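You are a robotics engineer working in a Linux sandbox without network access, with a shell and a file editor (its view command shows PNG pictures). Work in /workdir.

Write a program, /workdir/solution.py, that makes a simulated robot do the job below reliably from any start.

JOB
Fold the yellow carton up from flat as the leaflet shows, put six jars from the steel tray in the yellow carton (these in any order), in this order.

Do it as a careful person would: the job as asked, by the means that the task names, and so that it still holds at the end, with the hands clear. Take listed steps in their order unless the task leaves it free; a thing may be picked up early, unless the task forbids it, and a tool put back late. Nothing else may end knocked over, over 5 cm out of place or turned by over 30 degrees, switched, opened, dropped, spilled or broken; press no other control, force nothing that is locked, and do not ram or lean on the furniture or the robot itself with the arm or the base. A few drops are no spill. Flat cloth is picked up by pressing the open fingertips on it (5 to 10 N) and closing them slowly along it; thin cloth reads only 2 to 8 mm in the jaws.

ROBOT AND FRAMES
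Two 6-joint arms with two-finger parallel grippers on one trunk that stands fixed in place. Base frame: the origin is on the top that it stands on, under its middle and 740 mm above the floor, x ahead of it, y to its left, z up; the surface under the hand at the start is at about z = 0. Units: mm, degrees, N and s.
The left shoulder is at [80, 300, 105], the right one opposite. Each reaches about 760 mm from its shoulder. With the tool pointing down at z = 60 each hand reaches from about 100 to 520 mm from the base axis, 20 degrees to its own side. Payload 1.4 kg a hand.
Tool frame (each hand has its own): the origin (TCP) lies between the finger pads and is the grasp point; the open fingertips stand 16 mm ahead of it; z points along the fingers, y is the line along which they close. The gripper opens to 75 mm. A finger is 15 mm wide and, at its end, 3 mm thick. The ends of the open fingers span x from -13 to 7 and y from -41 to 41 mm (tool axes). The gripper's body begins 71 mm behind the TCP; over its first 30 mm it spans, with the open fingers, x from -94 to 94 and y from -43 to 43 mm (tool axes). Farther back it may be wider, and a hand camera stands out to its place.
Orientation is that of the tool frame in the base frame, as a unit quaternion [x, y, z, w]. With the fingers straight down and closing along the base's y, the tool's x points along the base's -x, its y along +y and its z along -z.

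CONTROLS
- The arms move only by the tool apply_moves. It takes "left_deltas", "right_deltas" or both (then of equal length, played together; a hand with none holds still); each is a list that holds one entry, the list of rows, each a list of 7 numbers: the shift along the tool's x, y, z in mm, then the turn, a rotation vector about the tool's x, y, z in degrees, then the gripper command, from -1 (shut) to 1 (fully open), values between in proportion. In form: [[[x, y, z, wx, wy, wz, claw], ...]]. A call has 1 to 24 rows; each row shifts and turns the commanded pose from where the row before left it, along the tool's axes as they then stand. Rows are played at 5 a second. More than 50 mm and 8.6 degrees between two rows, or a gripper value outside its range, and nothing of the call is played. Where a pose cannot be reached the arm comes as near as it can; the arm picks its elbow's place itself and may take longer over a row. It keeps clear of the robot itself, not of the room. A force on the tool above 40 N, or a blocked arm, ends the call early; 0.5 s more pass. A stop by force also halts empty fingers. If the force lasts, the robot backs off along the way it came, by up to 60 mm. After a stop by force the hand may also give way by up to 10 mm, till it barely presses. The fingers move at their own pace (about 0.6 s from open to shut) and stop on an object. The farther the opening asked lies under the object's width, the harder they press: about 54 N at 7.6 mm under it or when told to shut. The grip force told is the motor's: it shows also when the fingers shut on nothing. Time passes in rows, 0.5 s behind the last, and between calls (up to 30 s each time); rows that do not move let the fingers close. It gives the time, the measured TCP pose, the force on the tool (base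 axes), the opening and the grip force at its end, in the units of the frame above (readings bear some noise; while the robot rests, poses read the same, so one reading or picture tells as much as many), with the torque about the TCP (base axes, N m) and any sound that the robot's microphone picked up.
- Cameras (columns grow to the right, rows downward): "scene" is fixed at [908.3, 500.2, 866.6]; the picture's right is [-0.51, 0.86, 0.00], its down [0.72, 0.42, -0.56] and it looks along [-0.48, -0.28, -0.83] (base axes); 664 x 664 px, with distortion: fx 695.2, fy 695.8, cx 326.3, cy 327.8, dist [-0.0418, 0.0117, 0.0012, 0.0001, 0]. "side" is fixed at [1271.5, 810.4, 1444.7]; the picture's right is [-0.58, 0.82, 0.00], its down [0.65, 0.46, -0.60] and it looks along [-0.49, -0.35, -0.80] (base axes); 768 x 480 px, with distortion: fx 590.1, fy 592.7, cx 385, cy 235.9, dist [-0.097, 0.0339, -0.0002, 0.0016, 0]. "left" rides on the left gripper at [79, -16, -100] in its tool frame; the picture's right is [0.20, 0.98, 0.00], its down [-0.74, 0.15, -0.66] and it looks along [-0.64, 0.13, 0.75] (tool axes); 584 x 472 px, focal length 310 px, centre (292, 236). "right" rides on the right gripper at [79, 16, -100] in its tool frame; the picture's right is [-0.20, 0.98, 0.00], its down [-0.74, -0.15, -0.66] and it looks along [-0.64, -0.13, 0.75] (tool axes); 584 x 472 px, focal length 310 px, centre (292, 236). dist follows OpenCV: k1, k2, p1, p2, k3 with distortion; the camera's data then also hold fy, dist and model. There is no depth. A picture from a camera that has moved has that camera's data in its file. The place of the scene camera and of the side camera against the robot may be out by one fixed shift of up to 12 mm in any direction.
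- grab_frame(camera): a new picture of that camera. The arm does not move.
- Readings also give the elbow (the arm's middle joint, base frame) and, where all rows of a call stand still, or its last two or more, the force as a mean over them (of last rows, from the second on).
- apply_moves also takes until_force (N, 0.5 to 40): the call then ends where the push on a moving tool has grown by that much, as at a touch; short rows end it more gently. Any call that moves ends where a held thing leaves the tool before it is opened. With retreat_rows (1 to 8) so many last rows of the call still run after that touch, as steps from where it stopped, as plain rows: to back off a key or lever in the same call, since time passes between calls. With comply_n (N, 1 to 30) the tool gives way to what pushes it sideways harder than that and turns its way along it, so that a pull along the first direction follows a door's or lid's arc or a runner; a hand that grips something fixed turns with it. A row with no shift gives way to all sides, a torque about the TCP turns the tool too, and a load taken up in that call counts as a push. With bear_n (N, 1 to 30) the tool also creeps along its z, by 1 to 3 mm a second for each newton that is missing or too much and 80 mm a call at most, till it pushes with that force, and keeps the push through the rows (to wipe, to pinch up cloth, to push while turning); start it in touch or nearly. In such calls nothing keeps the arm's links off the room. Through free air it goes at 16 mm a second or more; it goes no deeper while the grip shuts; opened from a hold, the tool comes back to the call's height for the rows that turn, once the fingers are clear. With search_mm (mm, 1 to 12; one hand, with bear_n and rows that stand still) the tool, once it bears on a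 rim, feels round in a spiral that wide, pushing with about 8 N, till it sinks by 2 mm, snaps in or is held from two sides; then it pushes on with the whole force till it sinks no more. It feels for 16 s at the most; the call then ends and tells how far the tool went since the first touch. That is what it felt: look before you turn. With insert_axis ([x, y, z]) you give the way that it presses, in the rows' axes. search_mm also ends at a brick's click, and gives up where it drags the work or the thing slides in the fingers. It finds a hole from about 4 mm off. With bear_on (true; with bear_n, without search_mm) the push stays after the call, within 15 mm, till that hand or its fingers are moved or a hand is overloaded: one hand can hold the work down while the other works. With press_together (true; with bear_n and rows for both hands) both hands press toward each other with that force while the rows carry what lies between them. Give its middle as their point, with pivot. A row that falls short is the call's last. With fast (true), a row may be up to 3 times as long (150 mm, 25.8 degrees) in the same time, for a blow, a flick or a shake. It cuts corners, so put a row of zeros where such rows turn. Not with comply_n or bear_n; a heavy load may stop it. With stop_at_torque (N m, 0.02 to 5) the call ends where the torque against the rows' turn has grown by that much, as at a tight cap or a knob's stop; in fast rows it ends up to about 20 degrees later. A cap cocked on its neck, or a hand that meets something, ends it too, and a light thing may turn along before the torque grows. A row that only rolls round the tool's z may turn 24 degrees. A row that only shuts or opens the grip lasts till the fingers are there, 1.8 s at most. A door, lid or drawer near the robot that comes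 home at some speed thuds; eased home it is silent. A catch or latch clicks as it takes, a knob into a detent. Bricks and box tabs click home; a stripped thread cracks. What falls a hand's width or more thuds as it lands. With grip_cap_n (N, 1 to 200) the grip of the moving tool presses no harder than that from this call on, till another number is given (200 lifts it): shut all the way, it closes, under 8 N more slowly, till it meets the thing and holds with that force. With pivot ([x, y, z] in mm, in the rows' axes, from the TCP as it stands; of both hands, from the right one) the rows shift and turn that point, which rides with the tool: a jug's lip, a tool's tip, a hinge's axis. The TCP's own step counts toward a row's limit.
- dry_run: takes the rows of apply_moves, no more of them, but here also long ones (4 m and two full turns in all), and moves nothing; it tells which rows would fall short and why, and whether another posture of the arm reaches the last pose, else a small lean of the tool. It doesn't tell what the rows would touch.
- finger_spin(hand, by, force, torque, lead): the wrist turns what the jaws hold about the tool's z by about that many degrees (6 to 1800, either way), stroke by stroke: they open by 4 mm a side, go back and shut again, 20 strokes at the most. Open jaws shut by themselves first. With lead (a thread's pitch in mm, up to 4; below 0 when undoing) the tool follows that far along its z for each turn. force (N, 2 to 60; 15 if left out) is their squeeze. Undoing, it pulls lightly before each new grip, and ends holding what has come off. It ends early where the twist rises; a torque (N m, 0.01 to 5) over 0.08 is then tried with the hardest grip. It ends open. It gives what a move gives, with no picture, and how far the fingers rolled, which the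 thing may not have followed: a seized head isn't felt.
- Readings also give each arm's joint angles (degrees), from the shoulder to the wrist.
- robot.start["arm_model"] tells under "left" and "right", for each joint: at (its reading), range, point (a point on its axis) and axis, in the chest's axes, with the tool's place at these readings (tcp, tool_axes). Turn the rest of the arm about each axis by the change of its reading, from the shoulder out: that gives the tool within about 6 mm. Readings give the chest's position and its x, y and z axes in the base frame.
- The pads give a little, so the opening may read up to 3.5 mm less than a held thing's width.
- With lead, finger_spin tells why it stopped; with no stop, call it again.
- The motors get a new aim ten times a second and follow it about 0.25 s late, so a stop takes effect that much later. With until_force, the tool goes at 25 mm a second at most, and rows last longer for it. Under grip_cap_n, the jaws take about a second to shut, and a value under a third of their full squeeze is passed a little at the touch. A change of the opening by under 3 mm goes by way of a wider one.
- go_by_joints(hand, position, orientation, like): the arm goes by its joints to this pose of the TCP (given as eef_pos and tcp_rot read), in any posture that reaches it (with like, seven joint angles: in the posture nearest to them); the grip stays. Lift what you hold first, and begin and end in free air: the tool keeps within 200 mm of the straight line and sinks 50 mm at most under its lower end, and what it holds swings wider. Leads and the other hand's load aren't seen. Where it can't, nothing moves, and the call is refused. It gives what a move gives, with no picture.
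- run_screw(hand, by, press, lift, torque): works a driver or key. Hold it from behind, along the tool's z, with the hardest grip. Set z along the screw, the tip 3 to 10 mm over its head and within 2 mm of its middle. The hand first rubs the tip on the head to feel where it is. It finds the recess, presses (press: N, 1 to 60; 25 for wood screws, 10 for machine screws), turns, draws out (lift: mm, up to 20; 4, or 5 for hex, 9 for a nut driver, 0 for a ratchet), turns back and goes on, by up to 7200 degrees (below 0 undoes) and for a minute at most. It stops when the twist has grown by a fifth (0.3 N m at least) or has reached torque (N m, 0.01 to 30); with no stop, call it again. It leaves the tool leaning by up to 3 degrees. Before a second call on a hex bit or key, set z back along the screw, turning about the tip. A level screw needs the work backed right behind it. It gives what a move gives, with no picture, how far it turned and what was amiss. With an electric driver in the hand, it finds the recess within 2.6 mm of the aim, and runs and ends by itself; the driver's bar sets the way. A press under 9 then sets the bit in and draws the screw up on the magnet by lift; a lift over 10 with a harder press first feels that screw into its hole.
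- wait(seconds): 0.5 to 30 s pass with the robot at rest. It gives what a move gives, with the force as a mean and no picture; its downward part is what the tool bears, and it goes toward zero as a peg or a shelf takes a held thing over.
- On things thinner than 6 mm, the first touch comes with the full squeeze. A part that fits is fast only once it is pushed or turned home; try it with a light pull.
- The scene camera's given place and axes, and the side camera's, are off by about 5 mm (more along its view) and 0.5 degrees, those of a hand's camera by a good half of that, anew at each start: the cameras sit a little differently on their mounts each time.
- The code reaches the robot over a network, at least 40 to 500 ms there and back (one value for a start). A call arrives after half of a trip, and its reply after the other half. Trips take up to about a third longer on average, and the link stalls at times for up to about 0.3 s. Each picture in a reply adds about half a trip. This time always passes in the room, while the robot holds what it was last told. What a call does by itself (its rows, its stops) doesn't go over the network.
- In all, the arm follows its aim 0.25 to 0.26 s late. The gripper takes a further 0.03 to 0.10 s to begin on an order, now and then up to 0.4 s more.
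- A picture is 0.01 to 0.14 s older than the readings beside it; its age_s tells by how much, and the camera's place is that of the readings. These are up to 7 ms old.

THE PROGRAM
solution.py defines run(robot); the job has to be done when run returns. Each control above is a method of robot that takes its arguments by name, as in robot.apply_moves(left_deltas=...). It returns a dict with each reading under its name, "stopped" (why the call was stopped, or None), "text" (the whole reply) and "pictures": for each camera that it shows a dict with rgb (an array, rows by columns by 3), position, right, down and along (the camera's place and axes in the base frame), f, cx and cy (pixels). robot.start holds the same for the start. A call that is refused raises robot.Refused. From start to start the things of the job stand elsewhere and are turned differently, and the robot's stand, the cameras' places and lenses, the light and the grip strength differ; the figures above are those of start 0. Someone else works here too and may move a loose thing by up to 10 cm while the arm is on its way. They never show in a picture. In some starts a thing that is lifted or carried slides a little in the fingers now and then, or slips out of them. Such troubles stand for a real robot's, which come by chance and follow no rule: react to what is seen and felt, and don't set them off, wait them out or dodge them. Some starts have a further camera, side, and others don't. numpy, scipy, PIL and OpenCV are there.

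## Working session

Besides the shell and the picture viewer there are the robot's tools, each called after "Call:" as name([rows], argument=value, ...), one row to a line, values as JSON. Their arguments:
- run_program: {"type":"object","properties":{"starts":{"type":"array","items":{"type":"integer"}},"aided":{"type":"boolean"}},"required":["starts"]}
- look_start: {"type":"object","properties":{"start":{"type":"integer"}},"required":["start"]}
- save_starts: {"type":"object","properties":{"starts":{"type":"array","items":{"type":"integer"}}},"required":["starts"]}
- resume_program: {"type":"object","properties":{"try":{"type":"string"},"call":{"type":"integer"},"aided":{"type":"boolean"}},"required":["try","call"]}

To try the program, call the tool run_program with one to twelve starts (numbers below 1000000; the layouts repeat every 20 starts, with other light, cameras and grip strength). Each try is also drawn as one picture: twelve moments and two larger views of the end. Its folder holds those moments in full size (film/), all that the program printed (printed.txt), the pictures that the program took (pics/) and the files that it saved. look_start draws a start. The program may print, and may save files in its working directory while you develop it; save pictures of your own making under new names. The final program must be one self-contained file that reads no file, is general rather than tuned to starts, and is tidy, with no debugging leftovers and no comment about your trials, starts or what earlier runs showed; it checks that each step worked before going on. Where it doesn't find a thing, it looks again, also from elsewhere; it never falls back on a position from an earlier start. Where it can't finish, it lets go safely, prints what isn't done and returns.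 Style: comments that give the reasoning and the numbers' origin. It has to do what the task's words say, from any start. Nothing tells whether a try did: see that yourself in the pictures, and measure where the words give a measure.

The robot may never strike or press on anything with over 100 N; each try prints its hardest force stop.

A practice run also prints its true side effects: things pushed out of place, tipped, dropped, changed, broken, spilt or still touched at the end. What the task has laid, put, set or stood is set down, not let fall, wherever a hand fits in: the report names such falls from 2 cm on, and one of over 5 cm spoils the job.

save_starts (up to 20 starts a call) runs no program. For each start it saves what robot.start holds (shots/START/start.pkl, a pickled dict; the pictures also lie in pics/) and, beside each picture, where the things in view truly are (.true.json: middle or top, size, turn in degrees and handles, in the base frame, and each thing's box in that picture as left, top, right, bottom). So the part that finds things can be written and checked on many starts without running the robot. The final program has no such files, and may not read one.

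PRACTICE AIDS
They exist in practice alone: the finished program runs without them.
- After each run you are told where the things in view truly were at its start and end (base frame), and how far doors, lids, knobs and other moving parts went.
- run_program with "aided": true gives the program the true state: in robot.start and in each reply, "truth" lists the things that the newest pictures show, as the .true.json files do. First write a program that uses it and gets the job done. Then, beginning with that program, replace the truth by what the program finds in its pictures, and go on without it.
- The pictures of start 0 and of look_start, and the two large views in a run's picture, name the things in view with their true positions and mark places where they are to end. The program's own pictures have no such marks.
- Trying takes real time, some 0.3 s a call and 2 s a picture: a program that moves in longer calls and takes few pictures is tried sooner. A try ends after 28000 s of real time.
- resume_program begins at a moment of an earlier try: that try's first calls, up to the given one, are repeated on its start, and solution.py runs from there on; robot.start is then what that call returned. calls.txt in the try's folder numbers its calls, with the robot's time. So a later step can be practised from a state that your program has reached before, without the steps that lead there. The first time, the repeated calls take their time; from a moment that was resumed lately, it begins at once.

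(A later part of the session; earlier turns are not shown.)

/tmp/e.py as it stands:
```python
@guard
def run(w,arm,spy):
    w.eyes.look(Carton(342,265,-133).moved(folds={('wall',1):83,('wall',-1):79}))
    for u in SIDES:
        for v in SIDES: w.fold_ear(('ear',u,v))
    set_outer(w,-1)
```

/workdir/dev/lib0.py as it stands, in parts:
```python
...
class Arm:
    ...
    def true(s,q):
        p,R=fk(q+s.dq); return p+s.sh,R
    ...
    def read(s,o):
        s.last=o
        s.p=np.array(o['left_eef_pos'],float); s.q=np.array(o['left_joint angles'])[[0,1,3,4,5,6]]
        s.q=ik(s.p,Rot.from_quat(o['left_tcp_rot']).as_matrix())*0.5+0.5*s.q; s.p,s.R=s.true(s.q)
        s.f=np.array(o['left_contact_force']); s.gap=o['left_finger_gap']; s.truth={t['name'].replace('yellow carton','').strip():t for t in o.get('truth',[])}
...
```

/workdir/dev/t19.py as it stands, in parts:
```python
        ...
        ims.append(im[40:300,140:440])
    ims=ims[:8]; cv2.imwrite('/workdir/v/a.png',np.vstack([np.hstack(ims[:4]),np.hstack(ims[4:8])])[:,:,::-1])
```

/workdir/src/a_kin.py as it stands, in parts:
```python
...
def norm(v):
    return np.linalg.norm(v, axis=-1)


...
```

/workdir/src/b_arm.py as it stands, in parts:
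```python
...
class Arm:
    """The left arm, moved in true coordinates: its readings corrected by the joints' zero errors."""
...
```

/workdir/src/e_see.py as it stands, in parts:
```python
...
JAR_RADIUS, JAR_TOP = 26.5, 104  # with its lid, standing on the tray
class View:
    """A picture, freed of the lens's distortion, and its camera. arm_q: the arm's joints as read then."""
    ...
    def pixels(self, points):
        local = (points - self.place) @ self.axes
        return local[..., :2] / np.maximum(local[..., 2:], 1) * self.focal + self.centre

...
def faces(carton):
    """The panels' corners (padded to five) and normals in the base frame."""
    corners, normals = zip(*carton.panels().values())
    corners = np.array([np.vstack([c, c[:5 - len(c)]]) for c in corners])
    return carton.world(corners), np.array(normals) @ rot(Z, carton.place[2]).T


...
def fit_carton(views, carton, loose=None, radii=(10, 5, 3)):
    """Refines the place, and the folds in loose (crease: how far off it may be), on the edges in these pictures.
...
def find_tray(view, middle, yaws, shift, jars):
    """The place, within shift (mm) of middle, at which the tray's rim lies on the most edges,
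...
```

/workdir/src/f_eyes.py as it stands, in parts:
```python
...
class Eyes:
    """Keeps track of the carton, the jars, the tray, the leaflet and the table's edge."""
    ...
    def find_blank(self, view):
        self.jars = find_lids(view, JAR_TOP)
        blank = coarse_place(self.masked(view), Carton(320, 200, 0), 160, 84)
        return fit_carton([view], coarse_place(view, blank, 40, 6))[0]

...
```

```bash
cd /workdir && cat > dev/t38.py <<'P'
# the finders on saved start pictures
exec(open('/workdir/dev/t19.py').read().split('if __name__')[0])
import json,multiprocessing as mp; cv2.setNumThreads(1)
def one(n):
    class R: start=pickle.load(open(f'/workdir/shots/{n}/start.pkl','rb'))
    arm=Arm(R()); e=Eyes(arm); v=View(R.start['pictures']['scene'],arm.q); T=json.load(open(f'/workdir/shots/{n}/pics/000_scene.true.json'))
    T=T if isinstance(T,list) else [x for x in T.values() if isinstance(x,list)][0]
    b=e.find_blank(v); sh=fit_carton([v],b)[1]; c=[t for t in T if t['name']=='yellow carton']; c=c and c[0]; J=np.array([t['centre'][:2] for t in T if t['name']=='jar'])
    err=b.place-[*c['centre'][:2],c['yaw']] if c else np.zeros(3); err[2]=(err[2]+90)%180-90
    je=norm(e.jars[:,None]-J).min(1).max() if len(e.jars) and len(J) else 99
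    tr=find_tray(v,np.median(e.jars,0),np.arange(0,180,3),100,e.jars) if len(e.jars) else np.zeros(3)
    return n,np.round(v.place/100).astype(int).tolist(),round(v.focal[0]/norm(v.place-[350,200,0]),2),round(sh,2),np.round(err).astype(int).tolist(),len(e.jars),len(J),round(je),round(norm(tr[:2]-J.mean(0))) if len(J) else -1,int(np.percentile(v.rgb[v.tint>.55][:,0],90)),'side' in R.start['pictures']
for r in mp.Pool(2).map(one,eval('np.r_['+sys.argv[1]+']').tolist()):
    if r[1][0]<800 or not -2<=r[1][1]<=8 or r[2]<.45 or r[3]<.75 or max(map(abs,r[4]))>25 or r[5]!=6 or r[7]>28 or r[8]>28 or r[9]<160: print(*r)
P
python3 dev/t38.py 140:220
```

```text
140 [10, 5, 8] 0.66 0.87 [6, -7, 0] 6 6 12 13 208 True
141 [12, 1, 7] 0.71 0.99 [-5, 8, 1] 6 6 10 10 232 True
142 [11, 3, 7] 0.72 0.91 [7, -19, 1] 6 6 18 17 194 True
143 [10, 4, 9] 0.67 0.96 [-7, -9, 0] 6 6 12 14 215 True
144 [11, 7, 11] 0.6 0.97 [-5, -15, 1] 6 6 16 16 196 True
145 [10, 5, 9] 0.71 0.97 [15, 7, -1] 6 6 15 15 213 True
146 [13, 5, 11] 0.55 0.98 [-8, -2, 0] 6 6 6 5 195 True
147 [11, 4, 8] 0.7 0.98 [7, 9, 0] 6 6 10 9 176 True
148 [11, 9, 16] 0.45 1.0 [-9, 17, 0] 6 6 18 17 210 True
149 [12, -2, 6] 0.47 0.74 [-14, -3, 1] 6 6 10 9 210 True
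150 [10, 5, 8] 0.71 0.67 [-3, 4, 1] 6 6 9 8 215 True
151 [11, 5, 7] 0.64 0.18 [42, -41, 35] 6 6 8 6 200 True
152 [13, 4, 11] 0.6 1.0 [-9, -5, 1] 6 6 10 9 232 True
153 [11, -1, 8] 0.58 1.0 [-10, -5, 0] 6 6 10 8 203 True
154 [12, 9, 8] 0.61 0.99 [5, -4, 0] 6 6 8 7 251 True
155 [11, 0, 8] 0.66 1.0 [5, 2, 0] 6 6 4 4 223 True
156 [11, 1, 8] 0.57 1.0 [-3, -14, 0] 6 6 12 9 222 True
157 [9, 9, 11] 0.6 0.96 [2, 9, 0] 6 6 14 12 209 True
158 [11, 4, 6] 0.7 1.0 [-1, -4, 0] 6 6 6 5 219 True
159 [12, 5, 6] 0.58 0.98 [-6, 0, 0] 6 6 3 2 254 True
160 [10, 6, 7] 0.67 0.9 [-6, -3, 1] 6 6 4 3 195 True
161 [11, 5, 6] 0.68 0.96 [-2, 5, 0] 6 6 7 6 240 True
162 [10, 5, 7] 0.7 0.79 [-3, 5, 0] 6 6 10 7 188 True
163 [10, 5, 9] 0.71 0.98 [1, -12, 0] 6 6 11 11 229 True
164 [10, 5, 8] 0.71 0.92 [5, -12, 1] 6 6 11 11 232 True
165 [10, 5, 8] 0.69 0.94 [1, -14, 0] 6 6 11 10 199 True
166 [12, 3, 8] 0.58 0.8 [4, 9, 0] 6 6 12 8 197 True
167 [11, 5, 7] 0.72 0.98 [-2, -4, 0] 6 6 6 5 192 True
168 [11, 5, 7] 0.73 1.0 [-12, 3, 0] 6 6 9 8 180 True
169 [8, 5, 8] 0.55 1.0 [2, -7, 0] 6 6 10 13 219 True
170 [9, 5, 9] 0.62 0.91 [-12, -6, 0] 6 6 13 12 192 True
171 [11, 5, 6] 0.66 1.0 [-8, -4, 1] 6 6 8 8 190 True
172 [14, 3, 10] 0.59 0.98 [-2, 2, 0] 6 6 4 2 200 True
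173 [13, 7, 10] 0.59 0.99 [3, 0, 0] 6 6 5 3 188 True
174 [10, 6, 8] 0.6 1.0 [-5, 10, 0] 6 6 9 9 194 True
175 [11, 0, 7] 0.67 0.99 [-12, 2, 1] 6 6 10 10 221 True
176 [10, 5, 8] 0.75 0.62 [-5, 10, 0] 6 6 10 9 179 True
177 [10, 8, 11] 0.6 0.95 [15, 0, 0] 6 6 14 13 228 True
178 [11, 4, 6] 0.69 0.99 [-5, -5, 0] 6 6 4 2 203 True
179 [9, 5, 9] 0.54 1.0 [5, -7, 0] 6 6 9 8 223 True
180 [11, 7, 11] 0.6 0.99 [-3, -12, 0] 6 6 14 16 211 True
181 [10, 4, 8] 0.68 0.97 [-1, -2, 0] 6 6 9 9 184 True
182 [14, 6, 8] 0.62 0.88 [17, -11, 0] 6 6 20 18 202 True
183 [12, 3, 7] 0.6 1.0 [-13, -1, 0] 6 6 12 11 254 True
184 [10, 6, 8] 0.7 0.99 [-2, -13, 0] 6 6 15 16 206 True
185 [13, 6, 10] 0.58 0.88 [-6, -7, 0] 6 6 7 6 201 True
186 [14, 4, 11] 0.55 0.81 [-18, 4, 0] 6 6 17 16 249 True
187 [10, 5, 8] 0.68 0.99 [1, -2, 0] 6 6 2 4 197 True
188 [-3, -1, 8] 0.62 0.87 [2, 5, 0] 6 6 8 7 227 True
189 [13, -1, 10] 0.59 1.0 [-2, 8, 0] 6 6 7 6 232 True
190 [11, -1, 9] 0.53 0.9 [-3, -5, 0] 7 6 463 5 197 True
191 [11, 4, 7] 0.68 0.97 [-13, -3, 0] 6 6 12 11 243 True
192 [-3, -2, 7] 0.69 0.88 [11, 15, 1] 6 6 25 22 200 True
193 [9, 5, 9] 0.61 0.97 [-12, 10, 0] 6 6 13 13 237 True
194 [12, 7, 10] 0.59 0.86 [7, 4, 0] 6 6 8 6 209 True
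195 [12, 8, 8] 0.65 0.98 [0, 6, 0] 6 6 6 2 203 True
196 [10, 4, 9] 0.71 0.97 [7, -6, 0] 6 6 9 8 225 True
197 [12, 12, 12] 0.47 0.99 [-16, -12, 0] 6 6 21 20 201 True
198 [8, 4, 9] 0.62 0.97 [-6, 1, 0] 6 6 8 6 224 True
199 [11, 1, 9] 0.67 0.96 [-2, -4, 0] 6 6 6 5 217 True
200 [12, 8, 9] 0.6 0.62 [-11, -25, 1] 6 6 21 19 227 True
201 [10, 5, 7] 0.66 1.0 [-9, -8, 0] 6 6 12 11 194 True
202 [10, 4, 8] 0.75 0.99 [-2, -5, 0] 6 6 6 5 227 True
203 [10, 4, 9] 0.71 0.8 [-10, 5, 0] 6 6 12 7 211 True
204 [10, 6, 7] 0.72 0.7 [-5, 1, 1] 6 6 7 4 235 True
205 [12, 0, 7] 0.58 1.0 [-3, -15, 0] 6 6 13 12 224 True
206 [12, 4, 8] 0.58 0.98 [-6, 11, 0] 6 6 12 11 198 True
207 [12, 4, 7] 0.72 0.76 [1, 7, -1] 6 6 8 5 197 True
208 [10, 5, 9] 0.66 0.94 [-21, -6, 1] 6 6 19 18 194 True
209 [10, 3, 8] 0.66 0.83 [-5, -2, 0] 6 6 6 5 239 True
210 [8, 5, 9] 0.57 0.99 [-1, -7, 1] 6 6 4 3 168 True
211 [11, 4, 6] 0.69 0.96 [-10, 0, 0] 6 6 9 7 232 True
212 [10, 5, 7] 0.73 1.0 [0, -4, 1] 6 6 3 5 195 True
213 [12, 5, 7] 0.63 0.95 [12, 15, 0] 6 6 20 16 111 True
214 [12, 10, 8] 0.61 0.97 [12, 13, 0] 6 6 21 20 191 True
215 [11, 8, 9] 0.64 0.68 [-11, -15, 0] 6 6 28 28 231 True
216 [9, 4, 9] 0.71 0.96 [-15, 4, 0] 6 6 16 15 204 True
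217 [11, 12, 13] 0.47 0.93 [0, -13, 0] 6 6 14 13 198 True
218 [11, 6, 10] 0.63 0.99 [-8, 7, 0] 6 6 10 7 185 True
219 [12, 2, 7] 0.63 0.77 [-16, -9, 0] 6 6 16 15 202 True
```

```bash
cd /workdir && sed -i 's/r\[1\]\[0\]<800/r[1][0]<8/' dev/t38.py && cat > dev/t39.py <<'P'
exec(open('/workdir/dev/t19.py').read().split('if __name__')[0])
ims=[]
for n in sys.argv[1:]:
    class R: start=pickle.load(open(f'/workdir/shots/{n}/start.pkl','rb'))
    arm=Arm(R()); e=Eyes(arm); v=View(R.start['pictures']['scene'],arm.q); b=e.find_blank(v); im=v.rgb.clip(0,255).astype('u1').copy()
    for o in v.pixels(faces(b)[0]): cv2.polylines(im,[np.round(o).astype(np.int32)],True,(0,255,255),1)
    for j in e.jars: cv2.circle(im,np.round(v.pixels(np.r_[j,JAR_TOP])).astype(int).tolist(),3,(0,255,0),-1)
    y=np.repeat((v.yellow[...,None]+1)*127,3,2).astype('u1'); y[v.hidden>0,2]=160
    ims.append(np.vstack([cv2.resize(x,(400,400),interpolation=cv2.INTER_AREA) for x in (im,y)]))
cv2.imwrite('/workdir/v/a.png',np.hstack(ims)[:,:,::-1])
P
python3 dev/t39.py 151 190 213; sed -n '/^def find_lids/,/^def likeness/p' src/e_see.py
```

```text
def find_lids(view, top, low=(120, -150), high=(920, 380)):
    """The middles of the red lids whose tops are at that height, between the corners low and high."""
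    xs, ys = (np.arange(a - 40, b + 40, 3.) for a, b in zip(low, high))
    red = np.nan_to_num(view.from_above(view.lid, xs, ys, top - LID_HEIGHT / 2)).astype(np.float32)
    far = np.hypot(*np.mgrid[-14:15, -14:15]) * 3
    disc, ring = (cv2.filter2D(red, -1, mask / mask.sum()) for mask in (far < 22, (far > 33) & (far < 42)))
    score = np.where(disc > 0.3, disc - 0.6 * ring, 0)
    lids = []
    while score.max() > 0.7:
        i, k = np.unravel_index(score.argmax(), score.shape)
        middle, share = fit_lid(view, np.array([xs[i], ys[k]]), top)
        if share > 0.4 and all(norm(middle - other) > 40 for other in lids):
            lids.append(middle)
        score[np.hypot(xs[:, None] - xs[i], ys - ys[k]) < 30] = 0
    return np.reshape(lids, (-1, 2))


# Patches of a jar's surface, round its middle, with z toward the lid. A row gives a ring of them: its radius,
# z and width, and how far it faces up. The first four rings are the lid; the rest is what shows through the glass.
RINGS = np.array([(7, 50, 13, 90), (20, 50, 13, 90), (JAR_RADIUS, 46.5, 7, 0), (JAR_RADIUS, 39.5, 7, 0),
                  *((22, z, 13, 0) for z in range(24, -42, -13)), (12, -47, 22, -90)]).repeat(12, 0)
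SPOKES = rot(Z, 30 * np.arange(len(RINGS))) @ X
PATCHES = RINGS[:, :1] * SPOKES + RINGS[:, 1:2] * Z
PATCH_AREAS = np.pi / 6 * RINGS[:, :1] * RINGS[:, 2:3] * (cos(RINGS[:, 3:]) * SPOKES + sin(RINGS[:, 3:]) * Z)
ON_LID, ON_LABEL = RINGS[:, 1] > 35, abs(RINGS[:, 1] + 5) < 25


def jar_pose(lie):
    """A jar's middle and axes, for its lie or rows of them: x, y, and the heading and the rise of its lid end."""
    x, y, heading, rise = lie.T
    return np.stack([x, y, 3 + JAR_RADIUS * cos(rise) + 50 * abs(sin(rise))], -1), rot(Z, heading) @ rot(Y, 90 - rise)


def standing(jars):
    return np.c_[jars, np.tile((0, 90), (len(jars), 1))]


def claims(view, carton, lies):
    """What is known to cover each pixel: 1 a wall of the carton, 2 one of these jars, 3 its lid."""
    foot = carton.world(np.array([[1, 1, 0], [-1, 1, 0], [-1, -1, 0], [1, -1, 0], [1, 1, 0]]) * [HALF_U - 3, HALF_V, 0])
    foot = np.linspace(foot[:-1], foot[1:], 5, axis=1).reshape(-1, 3)  # in pieces, as some are behind the hand's camera
    jars = [middle + PATCHES * [1.2, 1.2, 1.08] @ R.T for middle, R in zip(*jar_pose(lies))]
    image = np.zeros(view.hidden.shape, np.float32)
    for kind, things in enumerate(([np.array([a, b, a + 60 * Z, b + 60 * Z]) for a, b in zip(foot, foot[1:])], jars,
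                                   [np.vstack([jar[ON_LID], jar[ON_LID] + 0.1 * (jar[-1] - jar[0])]) for jar in jars]), 1):
        for points in things:
            if ((points - view.place) @ view.axes[:, 2]).min() > 30:
                cv2.fillConvexPoly(image, cv2.convexHull(np.round(view.pixels(points)).astype(np.int32)), kind)
    return image


def likeness(view, lies, claimed):
```

View /workdir/v/a.png

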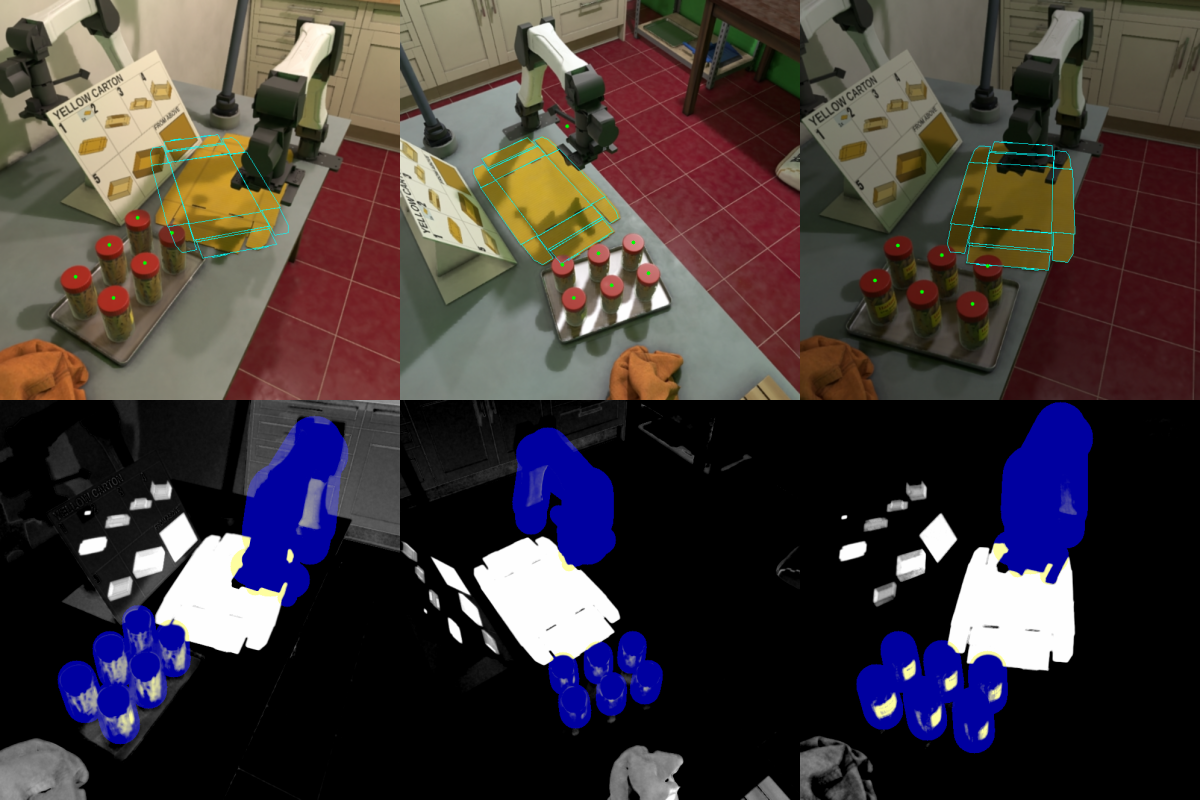

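```bash
cd /workdir && ls && wc -l src/*.py && cat mk.sh && cat dev/hook.py && cat dev/t38.py
```

```text
F
J
L
S
dev
mk.sh
pics
runs
shots
solution.py
src
src_old1
src_old2
src_old3
src_old4
src_old5
start0
v
   138 src/a_kin.py
   150 src/b_arm.py
   103 src/c_box.py
   178 src/d_plan.py
   509 src/e_see.py
   171 src/f_eyes.py
   576 src/g_fold.py
   353 src/h_jars.py
    12 src/i_main.py
  2190 total
#!/bin/bash
cd /workdir; cat src/[a-y]_*.py dev/hook.py ${1:-dev/e.py} > solution.py


# ======== dev hooks
import pickle, os, time, traceback, sys
np.set_printoptions(precision=1, suppress=True, linewidth=200)
T0=time.time(); LOG=None; H={}; cv2.setNumThreads(1)
def log(*a):
    global LOG
    if LOG is None: LOG=open('log.txt','a')
    print(*a,file=LOG,flush=True)
NAMES={'front wall':('wall',1),'back wall':('wall',-1)}
for _n,_u in (('left',1),('right',-1)):
    NAMES.update({f'{_n} front ear':('ear',_u,1),f'{_n} back ear':('ear',_u,-1),f'{_n} outer wall':('outer',_u),f'{_n} wall top':('top',_u),f'{_n} inner wall':('inner',_u)})
def short(k): return k[0][0]+''.join('+' if x>0 else '-' for x in k[1:])
def fstr(f): return ' '.join(f'{short(k)}{f[k]:.0f}' for k in CREASES if k in f and abs(f[k])>2.5)
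def ii(v): return str(np.round(v).astype(int).tolist()).replace(' ','')
def truth_of(things):
    T={t['name'].replace('yellow carton','').strip():t for t in things or []}
    if '' not in T: return None
    return np.array([*T['']['centre'][:2],wrap(T['']['yaw']-180.)]),{NAMES[k]:t['now'] for k,t in T.items() if k in NAMES},T['']['centre'][2],T['']['tilt']
def tstr(t): return f"| {ii(t[0])}"+(f' z{t[2]:.0f}' if t[2]>2.5 else '')+(f' T{t[3]}' if t[3] else '')+' '+fstr(t[1]) if t else ''
def dump(name,o):
    with open(name,'ab') as fh: pickle.dump(o,fh)
def estate():
    e=H.get('eyes'); d={k:v for k,v in vars(e).items() if k not in('arm','view','carton')} if e else {}
    if e and hasattr(e,'carton'): d['carton']=(e.carton.place,e.carton.folds)
    return d
class Spy:
    def __init__(s,r): s.r=r; s.start=r.start; s.n=0; s.last=r.start; s.Refused=getattr(r,'Refused',ZeroDivisionError); s.prev=None
    def __getattr__(s,name):
        def f(**k):
            a=H['arm']; st=dict(n=s.n,aim_q=s.prev,zero=a.zero,shift=a.shift,eyes=estate(),locked=set(getattr(H.get('folder'),'clicked',())),home=getattr(H.get('packer'),'home',None))
            dump('state.pkl',st)
            o=getattr(s.r,name)(**k); s.n+=1; s.last=o
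            if name=='grab_frame':
                if 'pictures' in o:
                    p=dict(o['pictures'][k['camera']]); p['rgb']=cv2.imencode('.jpg',p['rgb'][:,:,::-1],[1,97,cv2.IMWRITE_JPEG_SAMPLING_FACTOR,cv2.IMWRITE_JPEG_SAMPLING_FACTOR_444])[1]
                    dump('shots.pkl',dict(st,cam=k['camera'],n=s.n,pic=p,q=a.q,gap=a.gap,truth=o.get('truth')))
            else:
                c=a.clicks; a.read(o); a.clicks=c; s.prev=(a.aim_q,a.aim_gap) if not o['stopped'] else (a.q,a.aim_gap)
                fr=[x for x in traceback.extract_stack()[:-1] if x.name not in('play','wait','f','<module>','<lambda>','g')]
                extra=[l[:110] for l in o['text'].split('\n') if l and not l.startswith(('left_','right_','chest','clock','left joints allow','right joints allow'))]
                if H.get('end') and o.get('truth'): log(s.n,section(a,o),*[x[-60:] for x in extra if 'so far' not in x]); return o
                log(s.n,f"{o['clock']:.0f}s",fr[-1].name,ii(a.now.p),'e'+ii(a.now.p-a.aim.p),'f'+ii(a.force),f'g{a.gap}',tstr(truth_of(o.get('truth'))),*extra)
            return o
        return f
def section(a,o):
    t=truth_of(o['truth']); side=H['end']; old=H.setdefault('tf',{}); old.update(t[1]); c=Carton(*(t[0]+H['off']),{**dict.fromkeys(CREASES,0.),**old})
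    for k in end_creases(side): c.folds[k]=float(old.get(k,0))
    Rz=rot(Z,c.place[2]); loc=lambda p:(p-[*c.place[:2],0])@Rz; h=c.hinge(('outer',side)); inn=c.hinge(('inner',side)); out,up=inn.flap(c.folds['inner',side])
    w=a.now; ax=-(Rz.T@w.R[:,2]); lean=angle(ax[2],ax@h.out); sg=np.sign((Rz.T@w.R[:,1])@h.flap(lean)[1])
    tips=[loc(w.p+w.R@[0,f*sg*a.gap/2,TIP])-[0,0,t[2]-1.5] for f in(-1,1)]
    p0=H.setdefault('p0',c.place.copy()); e=Rz.T@(w.p-a.aim.p)
    S=' '.join(f"{n}(r{(p-inn.point)@out:.0f} n{-(p-inn.point)@up:.0f})" for n,p in zip('AB',tips))
    return f"o{c.folds['outer',side]:.0f} t{c.folds['top',side]:.0f} i{c.folds['inner',side]:.0f} L{lean:.0f} g{a.gap:.0f}/{o['left_grasp_force']:.0f} {S} Ax{-(tips[0]-h.point)@h.out:.0f} z{tips[0][2]:.0f} e[{-e@h.out:.0f},{e[2]:.0f}] in{-(Rz.T@np.r_[(c.place-p0)[:2],0])@h.out:.0f}"+(f' T{t[3]}' if t[3] else '')
def wrapm(cls,name,after=None,before=None):
    f=getattr(cls,name)
    def g(self,*a,**k):
        if before: before(self,*a)
        t=time.process_time()
        try: r=f(self,*a,**k)
        except Trouble as e:
            if not getattr(e,'seen',0): log('  TROUBLE',name,e); e.seen=1
            raise
        if after: after(self,r,time.process_time()-t,*a)
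        return r
    setattr(cls,name,g)
def _match(e,r,dt,guess,creases=(),more=()):
    c,sh=r; o=H['spy'].last; t=truth_of(o.get('truth')); d=''
    if t:
        off=c.place-t[0]; off[2]=wrap(off[2]); off=off-H.get('off',0)
        d='err'+ii(off)+' '+' '.join(f'{short(k)}:{c.folds[k]-v:.0f}' for k,v in t[1].items() if abs(c.folds[k]-v)>5)
        J=np.array([x['centre'][:2] for x in o['truth'] if x['name']=='jar'])
        if 'packer' in H and len(J) and len(e.jars): d+=' jars '+' '.join(ii(j)+ii(j-J[norm(J-j).argmin()]-H.get('off',np.zeros(3))[:2]) for j in e.jars)+' '.join('DOWN'+ii(np.r_[x['centre']]+H.get('off',0))+f"t{x['tilt']}y{x['yaw']}" for x in o['truth'] if x['name']=='jar' and x['tilt']>3)
    log(f'  {H["spy"].n} see',ii(c.place),fstr(c.folds) if creases else '',f'sh{sh:.2f} j{len(e.jars)} moved{ii(c.place-guess.place)} {dt:.1f}s',d)
def _survey(e,r,dt):
    t=truth_of(H['spy'].last.get('truth')) or truth_of(H['spy'].start.get('truth'))
    if t: H['off']=e.off=(e.carton.place-t[0])*[1,1,0]
    log('SURVEY',e.carton.place,'off',H.get('off'),'zero',e.arm.zero,e.arm.shift,e.errors,'edge',round(e.edge),'leaf',e.leaflet,'tray',e.tray,len(e.jars),f'{dt:.1f}s')
wrapm(Eyes,'match',_match); wrapm(Eyes,'survey',_survey)
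for _c,_ns in ((Folder,'raise_wall fold_ear lift_end lock_end'),(Work,'push carry'),(Packer,'draw_tray return_tray move_jar right_jar')):
    for _n in _ns.split(): wrapm(_c,_n,before=lambda s,*a,_n=_n: log('>>',_n,*[short(x) if isinstance(x,tuple) else ii(x) if isinstance(x,np.ndarray) and x.ndim==1 else '' for x in a],f'@{H["spy"].n} cpu{time.process_time():.0f}'))
wrapm(Work,'bring',lambda s,r,dt,*a: log('  style',r,'cost',a[0](s.carton.place[None])[0].round()))
wrapm(Packer,'take_stock',lambda s,r,dt,*a: log('  tray',ii(s.eyes.tray),'packed',len(s.packed())))
wrapm(Packer,'plan_jar',lambda s,r,dt,*a: log('  plan room',round(r[0]),*(['tilt',round(np.degrees(np.arccos(-r[1][0].R[2,2]))),'slot',ii(r[1][2].p),'top',round(r[1][1][-1].p[2])] if r[1] else []),f'{dt:.1f}s'))
def _search(e,r,dt):
    T=H.get('alltruth',{}); log('  SEARCH jars',*[ii(j) for j in e.jars],'fallen',*[ii(l) for l in e.fallen],f'{dt:.1f}s')
wrapm(Eyes,'search',_search)
def _pr(s,r,dt,lie):
    if r: log('  righting grip',ii(r[0].p),'z',(r[0].R[:,2]*10).round().astype(int),'gap',round(r[0].gap),'q',ii(s.arm.joints(r[0].p,r[0].R)),'-> ',ii(r[1].p),'z',(r[1].R[:,2]*10).round().astype(int),'q',ii(s.arm.joints(r[1].p,r[1].R)),f'{dt:.1f}s')
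    else: log('  TROUBLE no righting plan',f'{dt:.1f}s')
wrapm(Packer,'plan_righting',_pr)
wrapm(Eyes,'sees_lid',lambda s,r,dt,*a: r or log('  TROUBLE lid unseen'))
wrapm(Eyes,'in_place',lambda s,r,dt,*a: r or log('  TROUBLE in_place shifted'))
wrapm(Work,'shove',before=lambda s,*a: log('  shove',ii(a[1]),ii(a[2])))
def _sec(s,side,*a): H['end']=side; H.pop('p0',None); H['tf']={}
def _unsec(*a): H['end']=None
wrapm(Folder,'roll_end',before=_sec); wrapm(Work,'let_go',before=_unsec); wrapm(Arm,'withdraw',before=_unsec)
def load_all(name):
    L=[]
    with open(name,'rb') as fh:
        try:
            while 1: L.append(pickle.load(fh))
        except EOFError: return L
def run(robot):
    spy=H['spy']=Spy(robot); arm=H['arm']=Arm(spy); eyes=H['eyes']=Eyes(arm); spy.prev=(arm.aim_q,arm.aim_gap)
    try:
        folder=H['folder']=Folder(arm,eyes)
        if spy.start['clock']>0:
            RESUME=H['resume']=min(RESUMES,key=lambda r:abs(spy.start['clock']-[float(l.split()[1]) for l in open(f'/workdir/runs/{r[0]}/calls.txt') if l.split()[0]==str(r[1])][0]))
            h=[h for h in load_all(f'/workdir/runs/{RESUME[0]}/state.pkl') if h['n']==RESUME[1]][0]
            spy.n=h['n']; spy.prev=(arm.aim_q,arm.aim_gap)=h['aim_q']; arm.zero,arm.shift=h['zero'],h['shift']; vars(eyes).update(h['eyes']); eyes.carton=Carton(*eyes.carton[0],eyes.carton[1])
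            folder.clicked=h['locked']|globals().get('LOCKED',set()); H['off']=getattr(eyes,'off',np.zeros(3)); log('resumed',RESUME,ii(arm.now.p-arm.aim.p))
            globals().get('first',lambda *a:0)(arm,eyes,folder)
        else: eyes.survey()
        folder.fold(); log('FOLDED')
        H['packer']=Packer(arm,eyes); H['packer'].pack(); log('DONE')
    except Exception as e:
        log('FAIL',[(x.name,x.lineno) for x in traceback.extract_tb(e.__traceback__)[1:] if x.name not in('g','<lambda>')],repr(e))
    log('real',round(time.time()-T0),'cpu',round(time.process_time()))
# the finders on saved start pictures
exec(open('/workdir/dev/t19.py').read().split('if __name__')[0])
import json,multiprocessing as mp; cv2.setNumThreads(1)
def one(n):
    class R: start=pickle.load(open(f'/workdir/shots/{n}/start.pkl','rb'))
    arm=Arm(R()); e=Eyes(arm); v=View(R.start['pictures']['scene'],arm.q); T=json.load(open(f'/workdir/shots/{n}/pics/000_scene.true.json'))
    T=T if isinstance(T,list) else [x for x in T.values() if isinstance(x,list)][0]
    b=e.find_blank(v); sh=fit_carton([v],b)[1]; c=[t for t in T if t['name']=='yellow carton']; c=c and c[0]; J=np.array([t['centre'][:2] for t in T if t['name']=='jar'])
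    err=b.place-[*c['centre'][:2],c['yaw']] if c else np.zeros(3); err[2]=(err[2]+90)%180-90
    je=norm(e.jars[:,None]-J).min(1).max() if len(e.jars) and len(J) else 99
    tr=find_tray(v,np.median(e.jars,0),np.arange(0,180,3),100,e.jars) if len(e.jars) else np.zeros(3)
    return n,np.round(v.place/100).astype(int).tolist(),round(v.focal[0]/norm(v.place-[350,200,0]),2),round(sh,2),np.round(err).astype(int).tolist(),len(e.jars),len(J),round(je),round(norm(tr[:2]-J.mean(0))) if len(J) else -1,int(np.percentile(v.rgb[v.tint>.55][:,0],90)),'side' in R.start['pictures']
for r in mp.Pool(2).map(one,eval('np.r_['+sys.argv[1]+']').tolist()):
    if r[1][0]<8 or not -2<=r[1][1]<=8 or r[2]<.45 or r[3]<.75 or max(map(abs,r[4]))>25 or r[5]!=6 or r[7]>28 or r[8]>28 or r[9]<160: print(*r)
```

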